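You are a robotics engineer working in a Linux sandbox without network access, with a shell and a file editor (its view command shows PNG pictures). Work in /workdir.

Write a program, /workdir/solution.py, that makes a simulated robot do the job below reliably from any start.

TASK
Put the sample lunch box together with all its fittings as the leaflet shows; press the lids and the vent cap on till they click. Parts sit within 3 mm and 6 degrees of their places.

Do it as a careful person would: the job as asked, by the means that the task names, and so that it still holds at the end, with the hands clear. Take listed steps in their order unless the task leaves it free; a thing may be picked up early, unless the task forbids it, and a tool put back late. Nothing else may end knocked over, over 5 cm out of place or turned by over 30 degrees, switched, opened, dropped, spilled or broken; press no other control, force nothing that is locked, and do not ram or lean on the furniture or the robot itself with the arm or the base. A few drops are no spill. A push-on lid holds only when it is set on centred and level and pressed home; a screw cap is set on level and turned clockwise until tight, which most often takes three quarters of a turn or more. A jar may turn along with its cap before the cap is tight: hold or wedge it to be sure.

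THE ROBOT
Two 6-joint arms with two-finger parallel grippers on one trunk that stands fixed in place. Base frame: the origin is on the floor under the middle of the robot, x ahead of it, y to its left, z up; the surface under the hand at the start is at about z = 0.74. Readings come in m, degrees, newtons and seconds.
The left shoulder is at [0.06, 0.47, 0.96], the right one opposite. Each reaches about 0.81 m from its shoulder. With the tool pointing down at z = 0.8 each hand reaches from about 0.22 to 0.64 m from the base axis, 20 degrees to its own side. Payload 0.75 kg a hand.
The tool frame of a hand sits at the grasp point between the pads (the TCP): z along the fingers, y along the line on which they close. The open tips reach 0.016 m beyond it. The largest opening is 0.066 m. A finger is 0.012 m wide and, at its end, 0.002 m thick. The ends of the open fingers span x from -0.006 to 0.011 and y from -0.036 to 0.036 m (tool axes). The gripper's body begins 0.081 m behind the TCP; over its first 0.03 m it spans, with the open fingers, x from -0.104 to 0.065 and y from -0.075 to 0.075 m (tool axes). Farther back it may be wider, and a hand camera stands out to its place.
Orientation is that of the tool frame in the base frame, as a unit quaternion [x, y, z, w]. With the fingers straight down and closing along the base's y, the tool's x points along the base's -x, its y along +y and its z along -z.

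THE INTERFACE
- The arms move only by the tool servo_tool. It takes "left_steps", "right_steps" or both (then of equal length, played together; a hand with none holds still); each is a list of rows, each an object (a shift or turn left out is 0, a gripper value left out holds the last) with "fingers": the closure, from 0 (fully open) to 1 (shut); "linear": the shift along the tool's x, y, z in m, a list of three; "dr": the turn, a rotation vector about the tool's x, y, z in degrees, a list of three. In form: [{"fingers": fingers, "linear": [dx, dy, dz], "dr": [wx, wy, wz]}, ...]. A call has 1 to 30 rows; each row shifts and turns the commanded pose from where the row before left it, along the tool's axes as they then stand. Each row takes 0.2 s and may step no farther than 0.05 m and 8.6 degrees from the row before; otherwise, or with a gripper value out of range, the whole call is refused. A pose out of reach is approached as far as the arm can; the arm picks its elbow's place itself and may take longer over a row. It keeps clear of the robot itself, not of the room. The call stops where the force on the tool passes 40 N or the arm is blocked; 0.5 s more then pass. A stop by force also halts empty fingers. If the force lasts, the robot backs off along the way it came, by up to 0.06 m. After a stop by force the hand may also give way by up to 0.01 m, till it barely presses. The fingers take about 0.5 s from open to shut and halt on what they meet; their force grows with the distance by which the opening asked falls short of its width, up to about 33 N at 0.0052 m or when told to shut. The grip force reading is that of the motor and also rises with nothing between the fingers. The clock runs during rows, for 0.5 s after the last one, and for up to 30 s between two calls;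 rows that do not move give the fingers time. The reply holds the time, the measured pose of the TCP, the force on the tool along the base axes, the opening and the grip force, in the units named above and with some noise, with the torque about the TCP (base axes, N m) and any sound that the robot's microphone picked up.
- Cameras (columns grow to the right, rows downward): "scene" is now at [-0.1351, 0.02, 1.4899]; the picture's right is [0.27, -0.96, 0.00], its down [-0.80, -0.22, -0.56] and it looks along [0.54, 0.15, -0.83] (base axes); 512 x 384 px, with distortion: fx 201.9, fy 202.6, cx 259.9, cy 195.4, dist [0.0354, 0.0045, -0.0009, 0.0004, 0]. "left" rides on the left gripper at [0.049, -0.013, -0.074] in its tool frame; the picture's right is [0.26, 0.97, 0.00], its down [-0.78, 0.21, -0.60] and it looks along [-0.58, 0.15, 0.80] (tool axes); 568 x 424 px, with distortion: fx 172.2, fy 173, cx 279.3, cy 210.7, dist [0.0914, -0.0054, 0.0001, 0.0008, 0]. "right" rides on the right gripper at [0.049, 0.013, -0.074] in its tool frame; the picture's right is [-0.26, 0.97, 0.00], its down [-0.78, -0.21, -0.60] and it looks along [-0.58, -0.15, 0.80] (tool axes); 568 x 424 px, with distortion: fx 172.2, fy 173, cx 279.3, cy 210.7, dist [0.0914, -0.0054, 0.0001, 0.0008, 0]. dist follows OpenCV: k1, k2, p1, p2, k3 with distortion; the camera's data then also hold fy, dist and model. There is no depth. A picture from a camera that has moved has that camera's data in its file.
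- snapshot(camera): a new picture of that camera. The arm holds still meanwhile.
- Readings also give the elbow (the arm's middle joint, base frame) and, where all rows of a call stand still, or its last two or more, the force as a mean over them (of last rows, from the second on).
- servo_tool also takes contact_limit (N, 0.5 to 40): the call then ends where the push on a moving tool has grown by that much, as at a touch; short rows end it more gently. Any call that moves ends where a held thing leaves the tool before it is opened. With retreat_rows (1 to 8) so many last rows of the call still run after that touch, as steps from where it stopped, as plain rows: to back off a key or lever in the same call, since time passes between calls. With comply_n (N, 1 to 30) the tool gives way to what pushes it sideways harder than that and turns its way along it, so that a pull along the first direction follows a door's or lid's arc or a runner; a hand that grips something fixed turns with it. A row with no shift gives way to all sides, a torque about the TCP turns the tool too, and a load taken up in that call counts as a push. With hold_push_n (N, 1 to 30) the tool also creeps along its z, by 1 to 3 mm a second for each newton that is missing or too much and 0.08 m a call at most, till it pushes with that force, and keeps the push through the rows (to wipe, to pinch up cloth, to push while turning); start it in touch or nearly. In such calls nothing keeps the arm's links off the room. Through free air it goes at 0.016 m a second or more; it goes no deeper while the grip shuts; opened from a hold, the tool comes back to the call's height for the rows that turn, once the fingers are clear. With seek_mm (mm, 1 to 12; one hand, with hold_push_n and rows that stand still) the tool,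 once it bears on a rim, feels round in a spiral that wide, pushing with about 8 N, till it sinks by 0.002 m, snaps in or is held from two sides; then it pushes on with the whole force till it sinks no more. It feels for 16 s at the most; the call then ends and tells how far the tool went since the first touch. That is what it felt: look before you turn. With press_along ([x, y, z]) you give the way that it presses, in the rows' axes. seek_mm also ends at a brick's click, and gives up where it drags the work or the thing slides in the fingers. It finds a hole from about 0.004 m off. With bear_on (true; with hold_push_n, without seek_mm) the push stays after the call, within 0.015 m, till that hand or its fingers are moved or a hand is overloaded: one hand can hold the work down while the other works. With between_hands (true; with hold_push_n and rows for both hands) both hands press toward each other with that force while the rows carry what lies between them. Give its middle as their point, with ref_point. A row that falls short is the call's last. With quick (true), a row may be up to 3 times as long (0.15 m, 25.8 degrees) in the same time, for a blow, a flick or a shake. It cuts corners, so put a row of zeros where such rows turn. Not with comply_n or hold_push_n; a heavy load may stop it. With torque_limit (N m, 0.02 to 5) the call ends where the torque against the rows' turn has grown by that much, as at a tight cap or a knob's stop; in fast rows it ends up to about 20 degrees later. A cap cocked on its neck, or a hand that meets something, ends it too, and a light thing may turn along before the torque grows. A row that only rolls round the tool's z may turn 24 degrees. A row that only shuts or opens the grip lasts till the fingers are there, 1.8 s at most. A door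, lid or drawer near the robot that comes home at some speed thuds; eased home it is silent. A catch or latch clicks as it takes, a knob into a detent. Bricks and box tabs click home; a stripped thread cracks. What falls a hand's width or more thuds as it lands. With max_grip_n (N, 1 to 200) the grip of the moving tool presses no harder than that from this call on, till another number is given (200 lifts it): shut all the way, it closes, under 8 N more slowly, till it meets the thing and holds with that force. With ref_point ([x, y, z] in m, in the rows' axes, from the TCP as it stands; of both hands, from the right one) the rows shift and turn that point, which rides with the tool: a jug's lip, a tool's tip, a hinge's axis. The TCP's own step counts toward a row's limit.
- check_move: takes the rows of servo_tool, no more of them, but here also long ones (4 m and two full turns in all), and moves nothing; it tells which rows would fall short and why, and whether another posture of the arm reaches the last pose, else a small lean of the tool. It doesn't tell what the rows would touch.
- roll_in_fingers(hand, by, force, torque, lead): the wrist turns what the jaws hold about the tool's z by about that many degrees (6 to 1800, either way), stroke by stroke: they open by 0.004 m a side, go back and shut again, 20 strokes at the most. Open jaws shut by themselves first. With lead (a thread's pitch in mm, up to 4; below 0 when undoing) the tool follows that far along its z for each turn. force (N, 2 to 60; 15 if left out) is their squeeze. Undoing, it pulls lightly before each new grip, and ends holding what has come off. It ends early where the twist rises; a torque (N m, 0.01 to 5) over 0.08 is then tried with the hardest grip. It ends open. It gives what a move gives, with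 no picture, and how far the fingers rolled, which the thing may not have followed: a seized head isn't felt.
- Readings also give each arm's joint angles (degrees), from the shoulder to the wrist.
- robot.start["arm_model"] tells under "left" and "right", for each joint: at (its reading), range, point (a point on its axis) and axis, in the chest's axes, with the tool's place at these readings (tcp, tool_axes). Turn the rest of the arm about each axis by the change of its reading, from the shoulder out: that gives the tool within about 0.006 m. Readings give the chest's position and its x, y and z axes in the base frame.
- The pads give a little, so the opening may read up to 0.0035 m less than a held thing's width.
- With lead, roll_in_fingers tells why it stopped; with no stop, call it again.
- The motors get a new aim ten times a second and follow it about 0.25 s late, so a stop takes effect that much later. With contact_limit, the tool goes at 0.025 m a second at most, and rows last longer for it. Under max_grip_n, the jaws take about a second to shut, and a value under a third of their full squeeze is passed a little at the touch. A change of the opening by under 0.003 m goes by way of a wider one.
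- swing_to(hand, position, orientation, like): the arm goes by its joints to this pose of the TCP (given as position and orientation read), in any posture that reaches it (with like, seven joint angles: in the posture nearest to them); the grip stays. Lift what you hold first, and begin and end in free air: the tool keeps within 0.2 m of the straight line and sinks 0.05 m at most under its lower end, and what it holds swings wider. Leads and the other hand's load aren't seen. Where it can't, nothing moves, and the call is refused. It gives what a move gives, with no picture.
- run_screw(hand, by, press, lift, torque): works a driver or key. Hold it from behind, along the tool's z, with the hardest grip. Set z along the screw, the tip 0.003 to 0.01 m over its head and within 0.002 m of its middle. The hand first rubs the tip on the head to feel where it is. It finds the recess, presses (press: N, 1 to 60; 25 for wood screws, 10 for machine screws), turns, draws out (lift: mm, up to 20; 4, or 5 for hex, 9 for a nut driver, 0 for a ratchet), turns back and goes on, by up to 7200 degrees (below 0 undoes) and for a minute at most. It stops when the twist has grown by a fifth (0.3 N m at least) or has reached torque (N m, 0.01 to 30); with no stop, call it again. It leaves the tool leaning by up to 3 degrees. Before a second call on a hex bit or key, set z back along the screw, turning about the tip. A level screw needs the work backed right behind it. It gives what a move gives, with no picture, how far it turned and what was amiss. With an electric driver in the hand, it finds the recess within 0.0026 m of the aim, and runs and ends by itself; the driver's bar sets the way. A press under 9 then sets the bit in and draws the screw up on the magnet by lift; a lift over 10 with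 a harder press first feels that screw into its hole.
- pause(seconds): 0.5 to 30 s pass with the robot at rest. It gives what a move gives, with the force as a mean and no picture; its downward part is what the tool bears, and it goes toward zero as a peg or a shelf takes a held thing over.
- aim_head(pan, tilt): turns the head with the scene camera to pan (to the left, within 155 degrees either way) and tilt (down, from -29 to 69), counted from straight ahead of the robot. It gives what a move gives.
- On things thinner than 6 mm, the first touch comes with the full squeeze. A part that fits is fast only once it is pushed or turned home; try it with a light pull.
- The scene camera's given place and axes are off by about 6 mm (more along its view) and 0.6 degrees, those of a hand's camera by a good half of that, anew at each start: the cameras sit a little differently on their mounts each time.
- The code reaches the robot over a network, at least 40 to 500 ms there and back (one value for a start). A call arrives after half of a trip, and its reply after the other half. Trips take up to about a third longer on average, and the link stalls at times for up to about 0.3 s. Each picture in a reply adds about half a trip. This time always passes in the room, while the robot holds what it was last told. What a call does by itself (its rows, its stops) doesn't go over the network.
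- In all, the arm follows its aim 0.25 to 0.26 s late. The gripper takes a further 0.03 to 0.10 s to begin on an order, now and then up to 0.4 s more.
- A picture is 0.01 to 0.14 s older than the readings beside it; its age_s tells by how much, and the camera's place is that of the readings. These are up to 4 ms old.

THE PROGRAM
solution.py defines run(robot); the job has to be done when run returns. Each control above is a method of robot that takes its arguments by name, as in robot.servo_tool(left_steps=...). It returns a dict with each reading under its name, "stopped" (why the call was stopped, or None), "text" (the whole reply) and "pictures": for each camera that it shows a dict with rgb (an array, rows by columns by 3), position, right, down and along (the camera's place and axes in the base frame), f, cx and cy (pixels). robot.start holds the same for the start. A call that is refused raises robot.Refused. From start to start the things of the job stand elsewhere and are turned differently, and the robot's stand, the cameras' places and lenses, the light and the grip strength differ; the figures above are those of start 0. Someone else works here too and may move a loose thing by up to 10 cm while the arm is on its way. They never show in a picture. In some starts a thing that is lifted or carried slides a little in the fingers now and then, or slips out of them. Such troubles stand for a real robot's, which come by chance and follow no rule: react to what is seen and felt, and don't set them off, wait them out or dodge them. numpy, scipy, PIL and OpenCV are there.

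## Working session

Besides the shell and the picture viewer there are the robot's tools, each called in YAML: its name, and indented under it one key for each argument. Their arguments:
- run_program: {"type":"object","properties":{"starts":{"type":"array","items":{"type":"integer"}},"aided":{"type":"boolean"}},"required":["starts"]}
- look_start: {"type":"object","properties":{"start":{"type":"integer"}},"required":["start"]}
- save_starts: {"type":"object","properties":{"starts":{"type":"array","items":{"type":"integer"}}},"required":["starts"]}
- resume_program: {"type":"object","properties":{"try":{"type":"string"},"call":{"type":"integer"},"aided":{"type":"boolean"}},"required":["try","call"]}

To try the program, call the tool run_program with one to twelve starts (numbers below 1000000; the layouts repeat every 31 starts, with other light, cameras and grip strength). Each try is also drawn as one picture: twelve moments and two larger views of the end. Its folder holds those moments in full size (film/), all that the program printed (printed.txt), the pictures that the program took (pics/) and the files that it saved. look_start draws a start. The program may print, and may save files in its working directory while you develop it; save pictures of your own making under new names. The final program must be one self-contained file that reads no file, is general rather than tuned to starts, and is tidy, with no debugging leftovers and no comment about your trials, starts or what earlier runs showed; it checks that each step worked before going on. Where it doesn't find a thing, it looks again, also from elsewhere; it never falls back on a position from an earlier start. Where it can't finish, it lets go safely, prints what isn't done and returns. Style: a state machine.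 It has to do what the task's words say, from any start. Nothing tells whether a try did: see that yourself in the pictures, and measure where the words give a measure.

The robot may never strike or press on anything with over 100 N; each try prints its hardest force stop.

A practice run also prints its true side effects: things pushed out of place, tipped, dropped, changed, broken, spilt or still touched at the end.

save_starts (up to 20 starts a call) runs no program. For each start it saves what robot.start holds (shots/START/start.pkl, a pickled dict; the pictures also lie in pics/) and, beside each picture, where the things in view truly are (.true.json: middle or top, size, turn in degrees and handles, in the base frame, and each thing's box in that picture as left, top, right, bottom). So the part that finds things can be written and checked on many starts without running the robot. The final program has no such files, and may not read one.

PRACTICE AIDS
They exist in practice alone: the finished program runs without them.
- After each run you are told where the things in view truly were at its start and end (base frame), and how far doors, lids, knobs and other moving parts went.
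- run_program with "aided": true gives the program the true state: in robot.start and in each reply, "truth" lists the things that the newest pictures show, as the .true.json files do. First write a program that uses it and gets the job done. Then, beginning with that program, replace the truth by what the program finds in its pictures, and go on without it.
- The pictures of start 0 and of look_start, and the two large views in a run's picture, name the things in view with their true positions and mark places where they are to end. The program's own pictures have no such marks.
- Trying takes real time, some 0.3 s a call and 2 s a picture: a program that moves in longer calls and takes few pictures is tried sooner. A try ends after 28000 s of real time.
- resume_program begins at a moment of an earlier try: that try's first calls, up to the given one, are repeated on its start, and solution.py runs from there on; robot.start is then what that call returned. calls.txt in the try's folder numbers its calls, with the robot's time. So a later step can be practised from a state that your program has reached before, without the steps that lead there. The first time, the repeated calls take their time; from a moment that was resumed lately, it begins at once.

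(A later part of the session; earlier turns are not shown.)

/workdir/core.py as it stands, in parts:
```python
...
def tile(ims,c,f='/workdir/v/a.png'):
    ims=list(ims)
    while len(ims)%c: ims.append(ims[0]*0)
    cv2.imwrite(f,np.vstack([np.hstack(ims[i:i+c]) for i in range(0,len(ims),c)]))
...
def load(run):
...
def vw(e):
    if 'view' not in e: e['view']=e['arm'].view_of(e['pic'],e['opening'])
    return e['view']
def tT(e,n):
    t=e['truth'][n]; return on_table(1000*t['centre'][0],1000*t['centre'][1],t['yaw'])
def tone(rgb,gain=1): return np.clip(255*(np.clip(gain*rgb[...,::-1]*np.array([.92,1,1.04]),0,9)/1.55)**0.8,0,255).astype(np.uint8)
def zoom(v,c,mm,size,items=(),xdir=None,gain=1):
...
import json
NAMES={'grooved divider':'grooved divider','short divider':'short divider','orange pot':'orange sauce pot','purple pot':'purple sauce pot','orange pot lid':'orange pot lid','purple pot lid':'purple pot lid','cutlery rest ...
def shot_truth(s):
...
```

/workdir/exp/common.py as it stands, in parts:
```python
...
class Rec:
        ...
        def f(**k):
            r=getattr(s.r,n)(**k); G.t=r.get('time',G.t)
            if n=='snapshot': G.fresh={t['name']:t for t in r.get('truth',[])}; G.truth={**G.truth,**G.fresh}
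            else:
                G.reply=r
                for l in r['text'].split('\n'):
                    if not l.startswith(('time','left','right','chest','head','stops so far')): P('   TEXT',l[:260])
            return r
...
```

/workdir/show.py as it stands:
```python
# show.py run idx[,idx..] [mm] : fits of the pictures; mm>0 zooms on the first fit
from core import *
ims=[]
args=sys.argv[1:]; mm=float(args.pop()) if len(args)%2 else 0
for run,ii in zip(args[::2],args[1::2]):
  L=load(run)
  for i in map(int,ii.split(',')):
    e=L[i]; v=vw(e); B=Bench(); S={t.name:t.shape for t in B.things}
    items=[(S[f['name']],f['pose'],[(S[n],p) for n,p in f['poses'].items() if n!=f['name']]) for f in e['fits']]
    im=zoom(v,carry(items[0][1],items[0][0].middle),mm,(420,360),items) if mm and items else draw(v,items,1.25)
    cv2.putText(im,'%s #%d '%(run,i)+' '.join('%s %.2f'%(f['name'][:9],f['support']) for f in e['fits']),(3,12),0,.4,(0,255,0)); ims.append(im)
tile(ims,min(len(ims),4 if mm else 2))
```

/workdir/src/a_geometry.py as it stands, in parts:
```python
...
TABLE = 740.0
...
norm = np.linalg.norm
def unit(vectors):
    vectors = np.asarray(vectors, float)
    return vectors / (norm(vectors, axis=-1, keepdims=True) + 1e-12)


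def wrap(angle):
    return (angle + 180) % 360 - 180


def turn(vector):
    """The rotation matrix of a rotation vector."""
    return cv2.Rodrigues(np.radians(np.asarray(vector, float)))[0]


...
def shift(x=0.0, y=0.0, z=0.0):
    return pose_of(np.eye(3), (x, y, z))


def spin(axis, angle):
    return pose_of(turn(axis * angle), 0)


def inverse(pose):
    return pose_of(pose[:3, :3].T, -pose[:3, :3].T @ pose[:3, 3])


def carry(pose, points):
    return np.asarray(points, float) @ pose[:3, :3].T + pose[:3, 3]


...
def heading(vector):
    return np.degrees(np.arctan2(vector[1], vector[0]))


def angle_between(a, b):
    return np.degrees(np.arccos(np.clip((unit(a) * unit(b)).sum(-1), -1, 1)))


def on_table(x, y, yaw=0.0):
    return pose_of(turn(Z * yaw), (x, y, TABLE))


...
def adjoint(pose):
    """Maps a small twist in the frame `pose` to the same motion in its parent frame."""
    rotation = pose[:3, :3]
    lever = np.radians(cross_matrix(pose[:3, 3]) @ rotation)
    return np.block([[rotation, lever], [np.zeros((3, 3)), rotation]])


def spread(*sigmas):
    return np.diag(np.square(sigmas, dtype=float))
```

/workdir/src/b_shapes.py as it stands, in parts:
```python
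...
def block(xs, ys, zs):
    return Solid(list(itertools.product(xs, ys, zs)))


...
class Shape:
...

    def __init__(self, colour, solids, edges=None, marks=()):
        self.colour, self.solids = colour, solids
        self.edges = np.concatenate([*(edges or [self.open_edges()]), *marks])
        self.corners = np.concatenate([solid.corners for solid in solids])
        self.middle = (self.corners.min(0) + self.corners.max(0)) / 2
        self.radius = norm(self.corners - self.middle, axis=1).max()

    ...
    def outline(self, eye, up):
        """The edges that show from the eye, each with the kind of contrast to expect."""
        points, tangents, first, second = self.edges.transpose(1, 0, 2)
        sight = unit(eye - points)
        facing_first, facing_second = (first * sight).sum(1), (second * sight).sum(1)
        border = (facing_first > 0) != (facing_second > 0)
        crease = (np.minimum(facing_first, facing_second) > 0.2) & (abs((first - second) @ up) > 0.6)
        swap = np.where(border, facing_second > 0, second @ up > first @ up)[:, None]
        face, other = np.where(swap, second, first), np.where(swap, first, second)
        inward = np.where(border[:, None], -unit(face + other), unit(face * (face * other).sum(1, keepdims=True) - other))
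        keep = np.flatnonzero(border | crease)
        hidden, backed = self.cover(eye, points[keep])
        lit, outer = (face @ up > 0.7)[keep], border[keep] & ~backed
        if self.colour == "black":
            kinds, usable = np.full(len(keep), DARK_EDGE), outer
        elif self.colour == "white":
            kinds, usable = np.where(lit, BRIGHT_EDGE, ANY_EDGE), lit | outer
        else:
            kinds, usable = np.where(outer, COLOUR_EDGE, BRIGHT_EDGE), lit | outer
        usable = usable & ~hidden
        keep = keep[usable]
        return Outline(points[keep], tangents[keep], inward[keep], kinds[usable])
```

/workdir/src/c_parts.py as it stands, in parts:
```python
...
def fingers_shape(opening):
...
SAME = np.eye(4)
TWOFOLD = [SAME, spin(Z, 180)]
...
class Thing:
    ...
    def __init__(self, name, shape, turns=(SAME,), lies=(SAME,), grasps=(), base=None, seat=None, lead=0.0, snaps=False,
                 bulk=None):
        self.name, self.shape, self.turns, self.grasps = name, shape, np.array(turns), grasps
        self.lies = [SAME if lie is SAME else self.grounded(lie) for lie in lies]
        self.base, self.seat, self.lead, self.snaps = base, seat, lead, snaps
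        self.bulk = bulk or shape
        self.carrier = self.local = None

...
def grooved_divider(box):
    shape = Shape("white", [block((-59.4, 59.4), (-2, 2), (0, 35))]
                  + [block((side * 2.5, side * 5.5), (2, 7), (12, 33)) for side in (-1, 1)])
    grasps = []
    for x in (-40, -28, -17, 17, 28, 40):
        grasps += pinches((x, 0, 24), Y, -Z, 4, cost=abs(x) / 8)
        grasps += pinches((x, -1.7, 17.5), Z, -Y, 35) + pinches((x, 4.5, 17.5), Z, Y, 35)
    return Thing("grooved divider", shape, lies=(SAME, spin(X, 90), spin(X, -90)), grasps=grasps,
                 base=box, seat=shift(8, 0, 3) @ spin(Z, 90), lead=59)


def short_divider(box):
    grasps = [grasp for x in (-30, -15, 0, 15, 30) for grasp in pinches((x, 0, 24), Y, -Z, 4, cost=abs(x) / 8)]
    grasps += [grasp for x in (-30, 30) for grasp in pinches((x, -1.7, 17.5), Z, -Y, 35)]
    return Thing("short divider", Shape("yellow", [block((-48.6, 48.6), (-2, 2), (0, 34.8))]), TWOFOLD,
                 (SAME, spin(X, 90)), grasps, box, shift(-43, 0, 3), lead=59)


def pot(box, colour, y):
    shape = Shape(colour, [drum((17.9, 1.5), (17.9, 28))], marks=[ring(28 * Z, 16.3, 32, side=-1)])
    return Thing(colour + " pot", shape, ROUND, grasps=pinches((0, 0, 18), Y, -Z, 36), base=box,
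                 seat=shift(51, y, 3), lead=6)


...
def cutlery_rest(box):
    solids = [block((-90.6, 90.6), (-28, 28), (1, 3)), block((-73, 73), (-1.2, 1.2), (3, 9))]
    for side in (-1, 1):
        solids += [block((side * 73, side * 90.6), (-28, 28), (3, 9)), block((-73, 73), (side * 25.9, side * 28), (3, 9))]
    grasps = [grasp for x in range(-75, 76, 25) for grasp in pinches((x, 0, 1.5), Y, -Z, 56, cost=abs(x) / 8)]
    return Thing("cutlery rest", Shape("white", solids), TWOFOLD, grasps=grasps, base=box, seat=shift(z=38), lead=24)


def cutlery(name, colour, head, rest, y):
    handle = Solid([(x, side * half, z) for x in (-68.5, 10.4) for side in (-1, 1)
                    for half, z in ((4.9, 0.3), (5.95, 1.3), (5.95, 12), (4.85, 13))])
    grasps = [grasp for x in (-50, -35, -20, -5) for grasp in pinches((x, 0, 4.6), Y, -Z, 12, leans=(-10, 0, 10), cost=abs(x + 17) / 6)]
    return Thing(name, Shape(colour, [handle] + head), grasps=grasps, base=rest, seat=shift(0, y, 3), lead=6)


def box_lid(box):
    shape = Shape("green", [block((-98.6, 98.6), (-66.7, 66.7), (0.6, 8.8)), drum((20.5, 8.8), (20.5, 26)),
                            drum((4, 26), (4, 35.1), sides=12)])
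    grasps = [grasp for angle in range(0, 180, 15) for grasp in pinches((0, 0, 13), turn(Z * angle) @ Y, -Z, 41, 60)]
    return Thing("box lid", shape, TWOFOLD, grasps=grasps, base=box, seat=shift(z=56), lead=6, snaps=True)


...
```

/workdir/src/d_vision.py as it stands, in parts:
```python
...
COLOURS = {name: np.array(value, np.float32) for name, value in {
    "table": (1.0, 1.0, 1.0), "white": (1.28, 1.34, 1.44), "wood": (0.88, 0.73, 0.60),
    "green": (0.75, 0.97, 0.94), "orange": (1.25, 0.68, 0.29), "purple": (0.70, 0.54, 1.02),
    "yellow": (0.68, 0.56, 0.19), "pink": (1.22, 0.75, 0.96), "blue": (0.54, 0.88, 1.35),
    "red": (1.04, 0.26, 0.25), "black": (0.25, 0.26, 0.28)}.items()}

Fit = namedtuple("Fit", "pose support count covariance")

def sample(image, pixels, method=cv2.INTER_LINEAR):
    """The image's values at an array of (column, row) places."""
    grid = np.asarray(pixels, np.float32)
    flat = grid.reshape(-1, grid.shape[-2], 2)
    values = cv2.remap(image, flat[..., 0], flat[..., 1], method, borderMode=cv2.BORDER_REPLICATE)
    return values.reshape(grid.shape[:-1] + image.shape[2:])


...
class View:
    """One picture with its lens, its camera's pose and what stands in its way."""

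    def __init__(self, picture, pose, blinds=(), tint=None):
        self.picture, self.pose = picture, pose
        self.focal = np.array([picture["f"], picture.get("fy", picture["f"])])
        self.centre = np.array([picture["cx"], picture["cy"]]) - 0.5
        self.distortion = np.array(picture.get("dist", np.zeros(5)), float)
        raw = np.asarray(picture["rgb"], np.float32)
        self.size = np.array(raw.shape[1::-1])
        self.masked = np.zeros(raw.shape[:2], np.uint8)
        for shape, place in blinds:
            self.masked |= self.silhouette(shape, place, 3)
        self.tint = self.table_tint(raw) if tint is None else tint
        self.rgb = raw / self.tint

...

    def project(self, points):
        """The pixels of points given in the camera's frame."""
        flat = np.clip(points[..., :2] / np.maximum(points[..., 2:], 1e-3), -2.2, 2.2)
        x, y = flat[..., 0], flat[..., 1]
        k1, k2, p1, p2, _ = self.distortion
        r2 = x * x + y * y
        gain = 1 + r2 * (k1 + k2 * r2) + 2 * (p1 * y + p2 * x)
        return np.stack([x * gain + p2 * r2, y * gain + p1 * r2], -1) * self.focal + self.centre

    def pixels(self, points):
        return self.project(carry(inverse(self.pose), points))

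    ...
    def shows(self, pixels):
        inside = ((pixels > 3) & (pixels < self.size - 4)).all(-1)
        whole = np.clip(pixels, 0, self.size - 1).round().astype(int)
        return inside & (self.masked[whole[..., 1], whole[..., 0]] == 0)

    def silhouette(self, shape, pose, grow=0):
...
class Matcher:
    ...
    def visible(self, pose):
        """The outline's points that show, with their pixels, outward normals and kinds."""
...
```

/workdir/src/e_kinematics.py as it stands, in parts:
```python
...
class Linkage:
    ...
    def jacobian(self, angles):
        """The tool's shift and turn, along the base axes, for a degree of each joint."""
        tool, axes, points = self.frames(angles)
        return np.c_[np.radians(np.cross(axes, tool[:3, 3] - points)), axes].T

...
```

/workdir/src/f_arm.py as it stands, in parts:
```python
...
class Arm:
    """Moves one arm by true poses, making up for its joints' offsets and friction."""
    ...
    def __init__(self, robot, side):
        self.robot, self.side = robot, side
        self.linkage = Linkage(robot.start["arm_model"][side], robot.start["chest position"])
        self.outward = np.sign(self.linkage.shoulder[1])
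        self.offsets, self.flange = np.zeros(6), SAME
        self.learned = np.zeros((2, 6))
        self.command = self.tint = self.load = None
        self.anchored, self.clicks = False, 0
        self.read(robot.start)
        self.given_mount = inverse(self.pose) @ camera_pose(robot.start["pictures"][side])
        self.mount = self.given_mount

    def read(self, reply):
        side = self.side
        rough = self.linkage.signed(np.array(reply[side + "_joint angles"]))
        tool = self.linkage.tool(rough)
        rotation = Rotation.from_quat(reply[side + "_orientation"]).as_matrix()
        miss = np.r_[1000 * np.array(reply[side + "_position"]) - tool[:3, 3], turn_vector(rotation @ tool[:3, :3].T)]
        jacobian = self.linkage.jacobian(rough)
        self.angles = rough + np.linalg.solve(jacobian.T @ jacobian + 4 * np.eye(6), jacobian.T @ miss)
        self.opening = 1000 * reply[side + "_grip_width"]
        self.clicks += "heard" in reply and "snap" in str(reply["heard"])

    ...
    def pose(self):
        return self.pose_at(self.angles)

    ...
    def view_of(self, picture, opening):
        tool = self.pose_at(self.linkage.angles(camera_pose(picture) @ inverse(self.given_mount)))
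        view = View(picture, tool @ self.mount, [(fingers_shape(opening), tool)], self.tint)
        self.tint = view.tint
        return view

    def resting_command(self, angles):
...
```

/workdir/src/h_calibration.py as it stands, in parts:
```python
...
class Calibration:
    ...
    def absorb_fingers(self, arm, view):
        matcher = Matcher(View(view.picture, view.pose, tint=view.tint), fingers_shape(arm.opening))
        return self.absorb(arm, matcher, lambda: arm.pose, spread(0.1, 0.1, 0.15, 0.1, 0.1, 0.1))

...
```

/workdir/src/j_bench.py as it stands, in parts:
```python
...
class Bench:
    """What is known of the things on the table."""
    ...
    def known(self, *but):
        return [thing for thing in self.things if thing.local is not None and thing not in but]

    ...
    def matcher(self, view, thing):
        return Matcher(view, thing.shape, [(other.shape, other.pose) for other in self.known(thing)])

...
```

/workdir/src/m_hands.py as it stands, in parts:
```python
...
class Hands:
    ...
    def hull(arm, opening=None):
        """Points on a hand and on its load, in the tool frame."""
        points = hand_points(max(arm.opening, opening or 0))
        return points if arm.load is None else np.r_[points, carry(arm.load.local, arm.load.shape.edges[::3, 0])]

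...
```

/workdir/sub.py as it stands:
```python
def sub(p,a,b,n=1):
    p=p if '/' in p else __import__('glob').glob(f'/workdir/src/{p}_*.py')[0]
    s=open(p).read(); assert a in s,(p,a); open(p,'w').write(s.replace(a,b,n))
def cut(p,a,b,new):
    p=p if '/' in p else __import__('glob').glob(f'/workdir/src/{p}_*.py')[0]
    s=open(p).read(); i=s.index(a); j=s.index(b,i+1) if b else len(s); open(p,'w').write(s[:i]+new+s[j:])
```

```bash
cd /workdir && cat > t4.py <<'E'
from core import *
np.set_printoptions(precision=2)
D=sum([pickle.load(open(f,'rb')) for f in glob.glob(f'runs/016_*/d.pkl')],[])
st=pickle.load(open(f'shots/3/start.pkl','rb')); K={h:Arm(types.SimpleNamespace(start=st),h).linkage for h in('left','right')}
E=[];Q=[]
for d in D:
    r=d[5][1]; e=d[4]-d[5][2]-d[6][0]*(1-r)-d[6][1]*r; c=K[d[0]].jacobian(d[4])@e; R=turn(Z*d[4][0]); E.append(np.r_[c[:3]@R,c[3:]@R]); Q.append(e)
E=np.array(E).reshape(-1,6,6); Q=np.array(Q).reshape(-1,6,6)
print(E.std((0,1)))
for X_ in (E,Q):
  for lag in (1,2,3,4): print(lag,np.array([np.corrcoef(X_[:,lag:,k].ravel(),X_[:,:-lag,k].ravel())[0,1] for k in range(6)]))
for i in np.argsort(-abs(E[...,0]).max(1))[:3]:
    print(D[6*i][4])
    for k in range(6): d=D[6*i+k]; print('  ',d[2],'want',d[5][0][-1]-d[3],'e',Q[i,k])
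E
python3 t4.py
```

```text
[0.78 0.72 1.15 0.15 0.18 0.15]
1 [0.27 0.16 0.06 0.1  0.35 0.3 ]
2 [0.09 0.21 0.05 0.29 0.12 0.19]
3 [ 0.17  0.05  0.17  0.13 -0.01  0.26]
4 [ 0.04  0.15  0.17  0.23 -0.03  0.26]
1 [0.4  0.27 0.26 0.27 0.32 0.41]
2 [0.39 0.07 0.12 0.36 0.15 0.28]
3 [ 0.23 -0.06  0.21  0.18  0.13  0.23]
4 [ 0.14 -0.1   0.05  0.21 -0.02  0.15]
[ 49.18  34.    73.16 -10.18  63.27   7.32]
   [0.29 0.29 0.23] want [ 0.41  1.72  7.35 -0.42 -8.87  2.3 ] e [ 0.09  0.16 -0.23 -0.29  0.2   0.09]
   [ 0.78  0.85 -0.31] want [-0.13  0.19  0.46  0.13 -0.77  0.06] e [ 0.09  0.07  0.04  0.05 -0.31 -0.02]
   [-0.43  0.95 -1.18] want [-0.06  0.19  0.18 -0.11 -0.13  0.16] e [ 0.09  0.02  0.28 -0.04 -0.35 -0.08]
   [3.5  0.21 0.91] want [-0.05  0.24 -0.05 -0.16 -0.15  0.26] e [ 0.02  0.21 -0.37 -0.01 -0.57 -0.1 ]
   [ 0.22 -0.34  0.21] want [ 0.03  0.4   1.02 -0.24 -0.69  0.4 ] e [ 0.04 -0.05  0.28 -0.36 -0.5   0.33]
   [-1.4   0.84 -0.92] want [-0.03  1.02  0.61  0.06 -1.37  0.06] e [0.06 0.09 0.14 0.23 0.07 0.08]
[-60.12  41.23  62.59  20.38  58.38  61.68]
   [ 0.16 -0.41  0.65] want [-0.3   3.08  6.43  2.23 -8.26 -4.02] e [ 0.03 -0.11  0.23 -0.23 -0.29  0.43]
   [ 0.17 -0.3   0.35] want [-0.05  0.48  0.13  0.38 -0.39 -0.66] e [ 0.06 -0.15  0.33 -0.29 -0.44  0.36]
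   [-0.76 -0.58 -1.63] want [-0.06  0.32  0.08  0.35 -0.14 -0.48] e [ 0.03 -0.14  0.68 -0.26 -0.63  0.37]
   [-1.32 -0.03 -1.01] want [-0.02  0.3  -0.23  0.28 -0.01 -0.43] e [ 0.03 -0.09  0.11 -0.21 -0.03  0.4 ]
   [-2.69  1.   -3.02] want [-0.01  0.55  0.44  0.36 -1.2  -0.73] e [0.02 0.03 0.57 0.1  0.01 0.14]
   [-0.88  0.66 -1.32] want [-0.01  0.74  0.51  0.18 -1.85 -0.67] e [ 0.01  0.22 -0.01  0.01  0.33  0.38]
[ 48.32  48.28  50.27 -18.3   59.67  79.8 ]
   [2.01 1.47 0.33] want [-0.35  2.67  6.95 -1.5  -8.85  2.59] e [-0.13  0.36 -0.65  0.48  0.02 -0.25]
   [2.49 0.59 5.27] want [-0.   -0.04  1.08 -0.71 -0.72  0.42] e [-0.07  0.1  -1.03  0.26  0.42 -0.08]
   [ 1.25  0.52 -0.54] want [ 0.01  0.1   1.33 -0.41 -0.9   0.16] e [-0.04  0.29 -0.31  0.19 -0.14 -0.07]
   [0.63 0.16 2.03] want [ 0.01 -0.05  0.56 -0.29 -0.28  0.16] e [ 0.01  0.08 -0.52  0.12  0.3  -0.14]
   [ 0.42 -0.04  0.63] want [-0.01  0.42  1.15 -0.33 -1.42  0.51] e [-0.07  0.23 -0.47  0.08  0.25  0.08]
   [-0.06 -0.31 -0.27] want [-0.    0.63  1.28 -0.41 -1.82  0.51] e [-0.06  0.23 -0.29 -0.01  0.18  0.35]
```

```bash
cd /workdir && python3 show.py 013_start3 30,41,51,86 013_start26 23,44,53,63 013_start6 31 013_start23 26,71,81 100
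```

```text
(no output)
```

View /workdir/v/a.png

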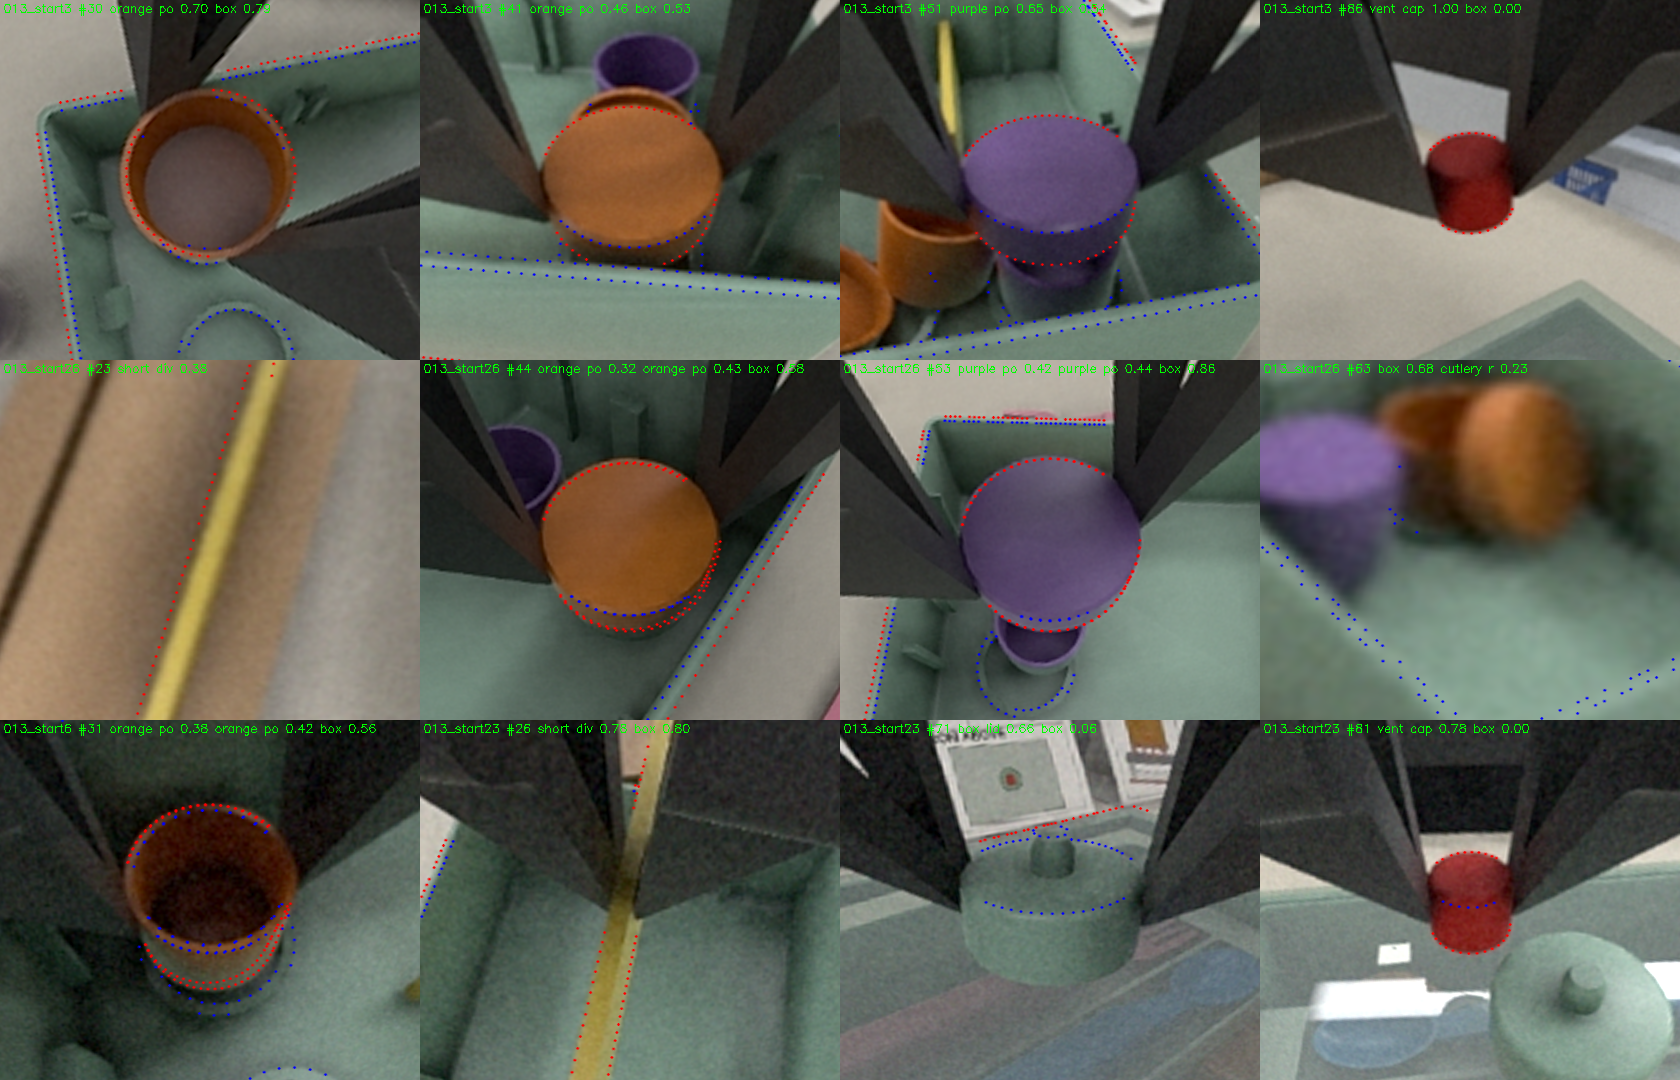

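```bash
cd /workdir && cat > t4.py <<'E'
from core import *
ims=[]
for s in (3,6,23,26):
    for e in load(f'013_start{s}'):
        if e['tag']=='ribs':
            t=e['truth']['grooved divider']; c=1000*np.array(t['centre']); v=vw(e); im=zoom(v,c,80,(300,220),gain=.9)
            d=carry(inverse(tT(e,'grooved divider')),v.pose[:3,3]); cv2.putText(im,'%d %s'%(s,d.round()),(2,12),0,.4,(0,0,255)); ims.append(im)
tile(ims,5)
E
python3 t4.py
```

```text
(no output)
```

View /workdir/v/a.png

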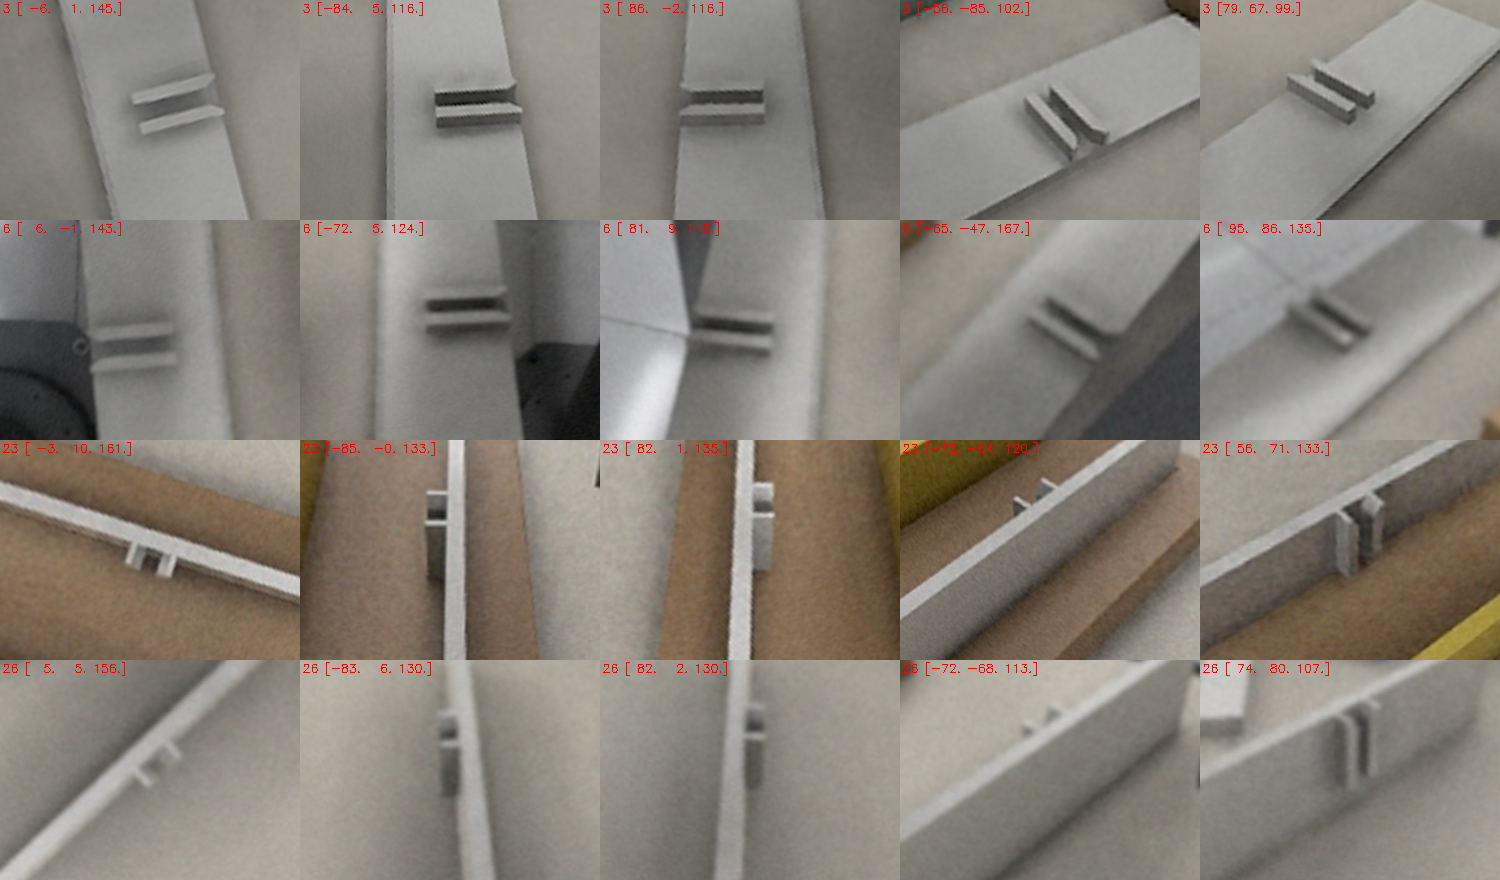

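```bash
cd /workdir && cat > t4.py <<'E'
from core import *
ims=[]
g=np.stack(np.meshgrid(np.arange(800,180,-2.4),np.arange(560,-400,-2.4),TABLE+5,indexing='ij'),-1)[:,:,0]
for r in ('013_start6','013_start26','013_start23','012_start4'):
    V=[vw(e) for e in load(r) if e['tag']=='survey']
    W=np.array([v.shows(v.pixels(g)) for v in V])[...,None]; I=(np.array([sample(v.rgb,v.pixels(g)) for v in V])*W).sum(0)/(W.sum(0)+1e-6); I=I.astype(np.float32)
    ch=(I[...,2]-I[...,0])/(I[...,2]+I[...,0]+1e-3); gr=lambda x:np.repeat(np.clip(x*255,0,255).astype(np.uint8)[...,None],3,2)
    ims.append(np.vstack([tone(I),gr(ch/.15+.2),gr((I[...,2]-.6))]))
tile(ims,4)
E
python3 t4.py
```

```text
(no output)
```

View /workdir/v/a.png

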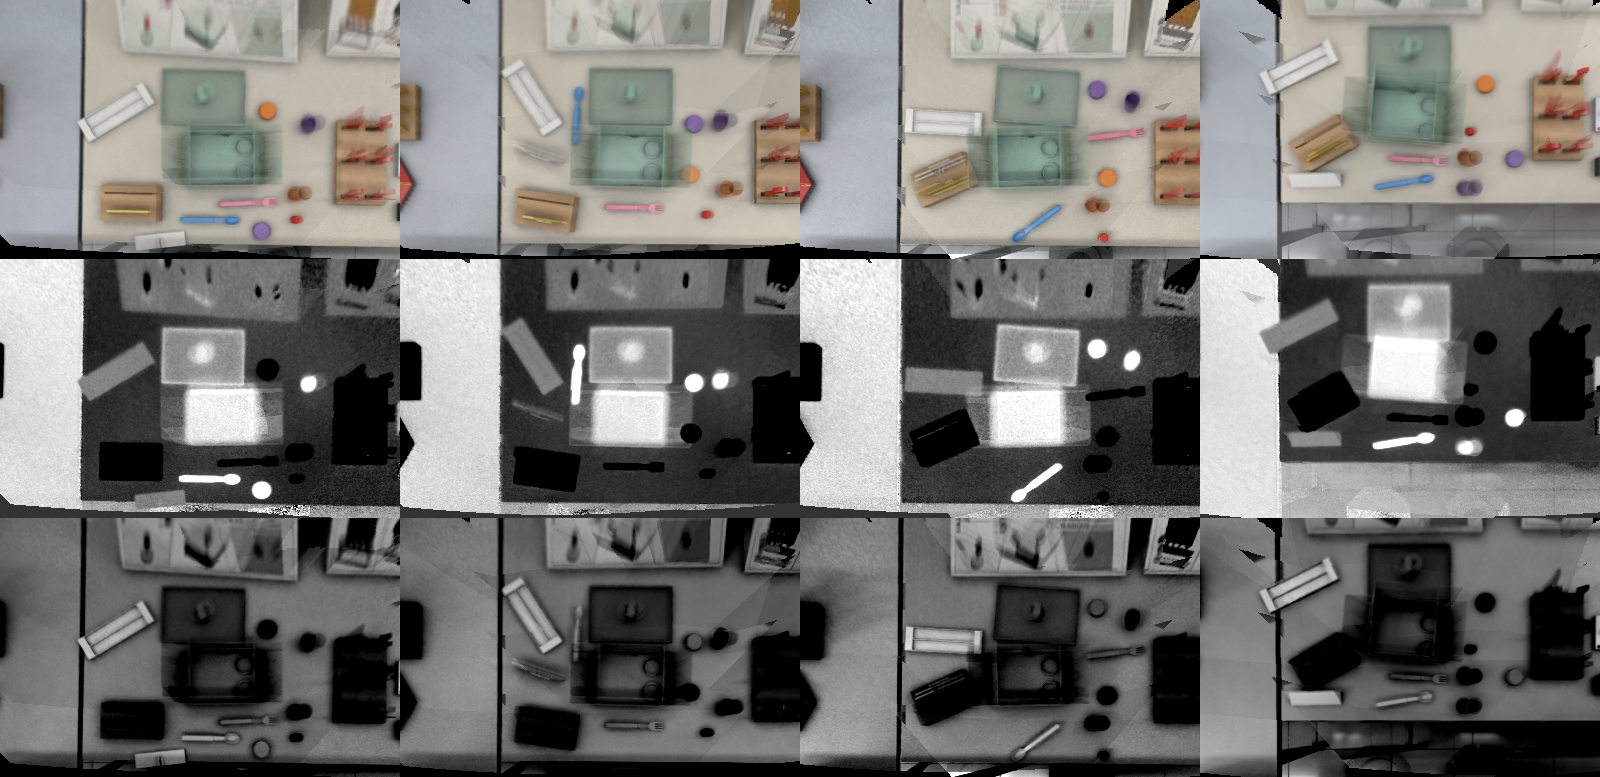

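```bash
cd /workdir && python3 - <<'E'
from sub import *
cut('d','    def __init__(self, picture, pose, blinds','    def project','''    def __init__(self, picture, pose, tint, blinds=()):
        self.picture, self.pose, self.tint = picture, pose, tint
        self.focal = np.array([picture["f"], picture.get("fy", picture["f"])])
        self.centre = np.array([picture["cx"], picture["cy"]]) - 0.5
        self.distortion = np.array(picture.get("dist", np.zeros(5)), float)
        self.rgb = (np.asarray(picture["rgb"]) / tint).astype(np.float32)
        self.size = np.array(self.rgb.shape[1::-1])
        self.masked = np.zeros(self.rgb.shape[:2], np.uint8)
        self.masked[-RAIL_ROWS:] = 1
        for shape, place in blinds:
            self.masked |= self.silhouette(shape, place, 3)

    def likeness(self, name):
        """How much each pixel looks like a colour, from 0 to 1."""
        rgb = cv2.GaussianBlur(self.rgb, (0, 0), 0.7) + 0.02
        hue, wanted = unit(rgb) - unit(np.ones(3)), unit(COLOURS[name]) - unit(np.ones(3))
        depth = hue @ wanted / (wanted @ wanted)
        stray = norm(hue - depth[..., None] * wanted, axis=-1) / (0.3 * norm(wanted) * depth.clip(0.7) + 0.012)
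        likeness = np.clip((depth - 0.3) / 0.4, 0, 1) * np.exp(-stray ** 2)
        if name in ("white", "wood"):
            likeness *= np.clip((1.9 - depth) / 0.5, 0, 1)
        if name == "white":
            likeness *= np.clip((rgb[..., 2] - 0.7) / 0.4, 0, 1)
        return likeness.astype(np.float32)

''')
sub('d','Fit = namedtuple','RAIL_ROWS = 32\nFit = namedtuple')
sub('f',"self.command = self.tint = self.load = None","self.command = self.load = None\n        self.tint = np.full(3, 150.0)")
sub('f','''        view = View(picture, tool @ self.mount, [(fingers_shape(opening), tool)], self.tint)
        self.tint = view.tint
        return view
''','''        return View(picture, tool @ self.mount, self.tint, [(fingers_shape(opening), tool)])
''')
sub('f','"heard" in reply and "snap" in str(reply["heard"])','any(word in reply["text"] for word in ("snap", "click"))')
sub('h','View(view.picture, view.pose, tint=view.tint)','View(view.picture, view.pose, view.tint)')
sub('b','''edges=None, marks=()):
        self.colour, self.solids = colour, solids''','''edges=None, marks=(), grazing=0.2):
        self.colour, self.solids, self.grazing = colour, solids, grazing''')
sub('b','facing_second) > 0.2)','facing_second) > self.grazing)')
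sub('c','''[block((side * 2.5, side * 5.5), (2, 7), (12, 33)) for side in (-1, 1)])''','''[block((side * 2.6, side * 4.8), (2, 7), (12, 34)) for side in (-1, 1)], grazing=0)''')
sub('c','''(0, 34.8))])''','''(0, 34.8))], grazing=0)''')
sub('c','shift(8, 0, 3) @ spin(Z, 90), lead=59','shift(8, 0, 4) @ spin(Z, 90), lead=58')
sub('c','shift(-43, 0, 3), lead=59','shift(-42.6, 0, 4), lead=58')
sub('c','shift(51, y, 3), lead=6','shift(51, y, 4), lead=5')
sub('c','shift(z=38), lead=24','shift(z=39), lead=23')
sub('c','shift(0, y, 3), lead=6','shift(0, y, 4), lead=5')
sub('c','shift(z=56), lead=6','shift(z=55), lead=7')
E
cat > src/k_finding.py <<'E'


# ---------------------------------------------------------------- finding things

def table_tint(views):
    """The commonest colour on the middle of the table, in the camera's own values."""
    grid = np.stack(np.meshgrid(np.arange(330, 640, 5), np.arange(-260, 330, 5), TABLE), -1).reshape(-1, 3)
    values = []
    for view in views:
        pixels = view.pixels(grid)
        values += list(sample(cv2.blur(view.rgb, (3, 3)), pixels)[view.shows(pixels)] * view.tint)
    values = np.array(values)
    values = values[values.mean(1) > 0.75 * np.percentile(values.mean(1), 80)]
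    tint = max(values[::len(values) // 60], key=lambda value: (angle_between(values, value) < 1.2).sum())
    for _ in range(2):
        tint = np.median(values[angle_between(values, tint) < 1.5], axis=0)
    return tint


class Finder:
    """Finds things by their colour and footprint in views that are laid onto the table."""

    CELL = 2.0
    GRID = np.stack(np.meshgrid(np.arange(130, 830, CELL), np.arange(-480, 600, CELL), TABLE, indexing="ij"), -1)[:, :, 0]
    Sighting = namedtuple("Sighting", "merit thing pose")

    def __init__(self, bench, views):
        self.bench, self.views, self.likeness = bench, views, {}

    def bare_table(self):
        """The cells in which some view shows the table's top."""
        bare = np.zeros(self.GRID.shape[:2], bool)
        for view in self.views:
            pixels = view.pixels(self.GRID)
            rgb = sample(cv2.blur(view.rgb, (3, 3)), pixels)
            bare |= view.shows(pixels) & (angle_between(rgb, np.ones(3)) < 2) & (rgb.mean(-1) > 0.5)
        return bare

    def layer(self, colour, height):
        """How much of a colour the views show at a height above each cell, apart from known things."""
        total, count = np.zeros((2, *self.GRID.shape[:2]), np.float32)
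        for view in self.views:
            if (view, colour) not in self.likeness:
                self.likeness[view, colour] = view.likeness(colour)
            image = self.likeness[view, colour]
            for thing in self.bench.known():
                if thing.shape.colour == colour:
                    image = image * (1 - view.silhouette(thing.shape, thing.pose, 1))
            pixels = view.pixels(self.GRID + height * Z)
            weight = view.shows(pixels) * unit(view.pose[:3, 3] - self.GRID)[..., 2] ** 3
            total, count = total + weight * sample(image, pixels), count + weight
        return (total / (count + 0.05)).astype(np.float32)

    def stencil(self, shape, pose):
        """Weights that sum to 1 inside a footprint and to -1 in a band around it."""
        half = int((shape.radius + 16) / self.CELL)
        inside = np.zeros((4 * (2 * half + 1),) * 2, np.uint8)
        for solid in shape.solids:
            corners = 4 * (carry(pose, solid.corners)[:, 1::-1] / self.CELL + half) + 2
            cv2.fillConvexPoly(inside, cv2.convexHull(corners.astype(np.int32)), 1)
        away = cv2.distanceTransform(1 - inside, cv2.DIST_L2, 3) * self.CELL / 4
        band = (away > 1.5) & (away < 8)
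        weights = (inside / inside.sum() - band / band.sum()).astype(np.float32)
        return 16 * cv2.resize(weights, None, fx=0.25, fy=0.25, interpolation=cv2.INTER_AREA)

    def candidates(self, thing, lie, count):
        """The places that best match the footprint of a thing that lies in one way."""
        height = max(thing.shape.solids, key=lambda solid: solid.hull.volume).corners @ lie[2, :3] + lie[2, 3]
        layer = self.layer(thing.shape.colour, height.max())
        yaws = [0] if len(thing.turns) > 2 and abs(lie[2, 2]) > 0.9 else np.arange(0, 180, 4)
        scores = np.array([cv2.filter2D(layer, -1, self.stencil(thing.shape, spin(Z, yaw) @ lie)) for yaw in yaws])
        best = scores.max(0)
        for _ in range(count):
            cell = np.unravel_index(best.argmax(), best.shape)
            if best[cell] > 0.12:
                yield best[cell], on_table(*self.GRID[cell][:2], yaws[scores[(slice(None), *cell)].argmax()])
            best[norm(self.GRID - self.GRID[cell], axis=-1) < max(0.6 * thing.shape.radius, 25)] = 0

    def confirm(self, thing, pose):
        """Fits a thing in the views that show it best: their mean support and the pose."""
        matchers = [self.bench.matcher(view, thing) for view in self.views]
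        counts = [len(matcher.visible(pose)[0]) for matcher in matchers]
        frame = adjoint(inverse(pose) @ shift(*carry(pose, thing.shape.middle)))
        covariance, supports = frame @ spread(2.5, 2.5, *thing.unevenness, 2.5) @ frame.T, []
        for index in np.argsort(counts)[:-4:-1]:
            if counts[index] >= max(10, 0.5 * max(counts)):
                fit = matchers[index].fit(pose, covariance)
                pose, covariance = fit.pose, fit.covariance + frame @ spread(0.8, 0.8, 0.2, 0.1, 0.1, 0.3) @ frame.T
                supports.append(fit.support)
        return np.mean(supports or [0]), pose

    def sightings(self, thing):
        places = [(score, place, lie) for lie in thing.lies for score, place in self.candidates(thing, lie, 3)]
        for score, place, lie in places:
            if score > 0.55 * max(place[0] for place in places):
                for turned in TWOFOLD[:1 + (len(thing.turns) == 1 or abs(lie[2, 2]) < 0.5)]:
                    support, pose = self.confirm(thing, place @ turned @ lie)
                    if support > 0.3:
                        yield self.Sighting(support + score - 0.15 * (lie is not SAME) * thing.stands, thing, pose)

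    def find(self, things):
        """Gives each of the things the best place that no other of them explains better."""
        for thing in things:
            thing.carrier = thing.local = None
        found = [sighting for thing in things for sighting in self.sightings(thing)]
        for merit, thing, pose in sorted(found, key=lambda sighting: -sighting.merit):
            middle = carry(pose, thing.shape.middle)
            if thing.local is None and merit > 0.75 and not any(
                    other.shape.colour == thing.shape.colour and norm((other.middle - middle)[:2]) < 22
                    for other in things if other.local is not None):
                thing.pose = pose
        return found
E
python3 - <<'E'
from sub import *
sub('c',"self.bulk = bulk or shape\n","self.bulk, self.stands = bulk or shape, stands\n        self.unevenness = (0.6, 0.3, 0.3) if stands else (2.5, 3, 3)\n")
sub('c',"bulk=None):","bulk=None, stands=True):")
sub('c',"spin(Z, 90), lead=58)","spin(Z, 90), lead=58, stands=False)")
sub('c',"shift(-42.6, 0, 4), lead=58)","shift(-42.6, 0, 4), lead=58, stands=False)")
E
cat > det.py <<'E'
from core import *
import multiprocessing as mp
def one(r):
    L=[e for e in load(r) if e['tag']=='survey'][:6]; t0=time.time(); o=r+'\n'
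    for h in('left','right'):
        E=[e for e in L if e['h']==h]; E[0]['arm'].tint=table_tint([e['arm'].view_of(e['pic'],66) for e in E])
    B=Bench(); F=Finder(B,[vw(e) for e in L]); T=L[-1]['truth']
    found=F.find([B.box])+F.find([B.holder,B.rack])+F.find(B.parts)
    for t in B.things:
        tr=T.get(NAMES.get(t.name,'numeral holder'))
        if tr is None: continue
        c=1000*np.array(tr['centre']); S=[s for s in found if s.thing is t]
        def wrong(p): return norm((carry(p,t.shape.middle)-c)[:2])>8 or abs(abs(p[2,2])-abs(np.cos(np.radians(tr['tilt']))))>.5 or (t.name in('spoon','fork') and abs(wrap(heading(p[:3,0])-tr['yaw']))>20)
        good=max([s.merit for s in S if not wrong(s.pose)],default=0); bad=max([s.merit for s in S if wrong(s.pose)],default=0)
        if t.local is None or wrong(t.pose) or good<bad+.1 or good<.95 or norm(t.middle-c)>6: o+='   %s %s good %.2f bad %.2f %s\n'%(t.name,'MISSING' if t.local is None else 'WRONG' if wrong(t.pose) else '',good,bad,t.middle-c if t.local is not None else '')
    return o+'   %.0fs'%(time.time()-t0)
cv2.setNumThreads(1)
with mp.Pool(2) as p:
    for o in p.imap(one,[f.split('/')[1] for a in sys.argv[1:] for f in sorted(glob.glob(f'runs/{a}*/log.pkl'))]): print(o)
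E
OMP_NUM_THREADS=1 python3 det.py 012 013
```

```text
012_start4
   purple pot  good 1.26 bad 1.20 [-0.4 -1.5  1.6]
   28s
013_start23
   grooved divider WRONG good 0.00 bad 0.96 [-203.9 -198.3  -18.2]
   short divider  good 0.96 bad 0.66 [-1.2 -3.4 -5.9]
   27s
013_start26
   grooved divider  good 1.39 bad 1.36 [ 4.3 -1.9  0.4]
   short divider  good 0.90 bad 0.67 [ 0.4  0.8 -4.3]
   24s
013_start3
   orange pot  good 1.15 bad 1.16 [1.4 0.4 0.3]
   23s
013_start6
   box  good 1.23 bad 0.00 [-0.7 -7.1  0.3]
   divider holder  good 1.76 bad 0.00 [ 3.7 -5.7  0.9]
   short divider  good 0.94 bad 0.62 [ 0.1 -4.  -4.7]
   purple pot WRONG good 0.00 bad 1.43 [-4.5 -7.9  0.5]
   orange pot lid WRONG good 0.00 bad 1.73 [-1.6 -8.3 -0.2]
   cutlery rest WRONG good 0.00 bad 1.39 [ 4.4 -8.   1.1]
   box lid WRONG good 0.00 bad 1.34 [ 0.3 -8.8  0.6]
   19s
```

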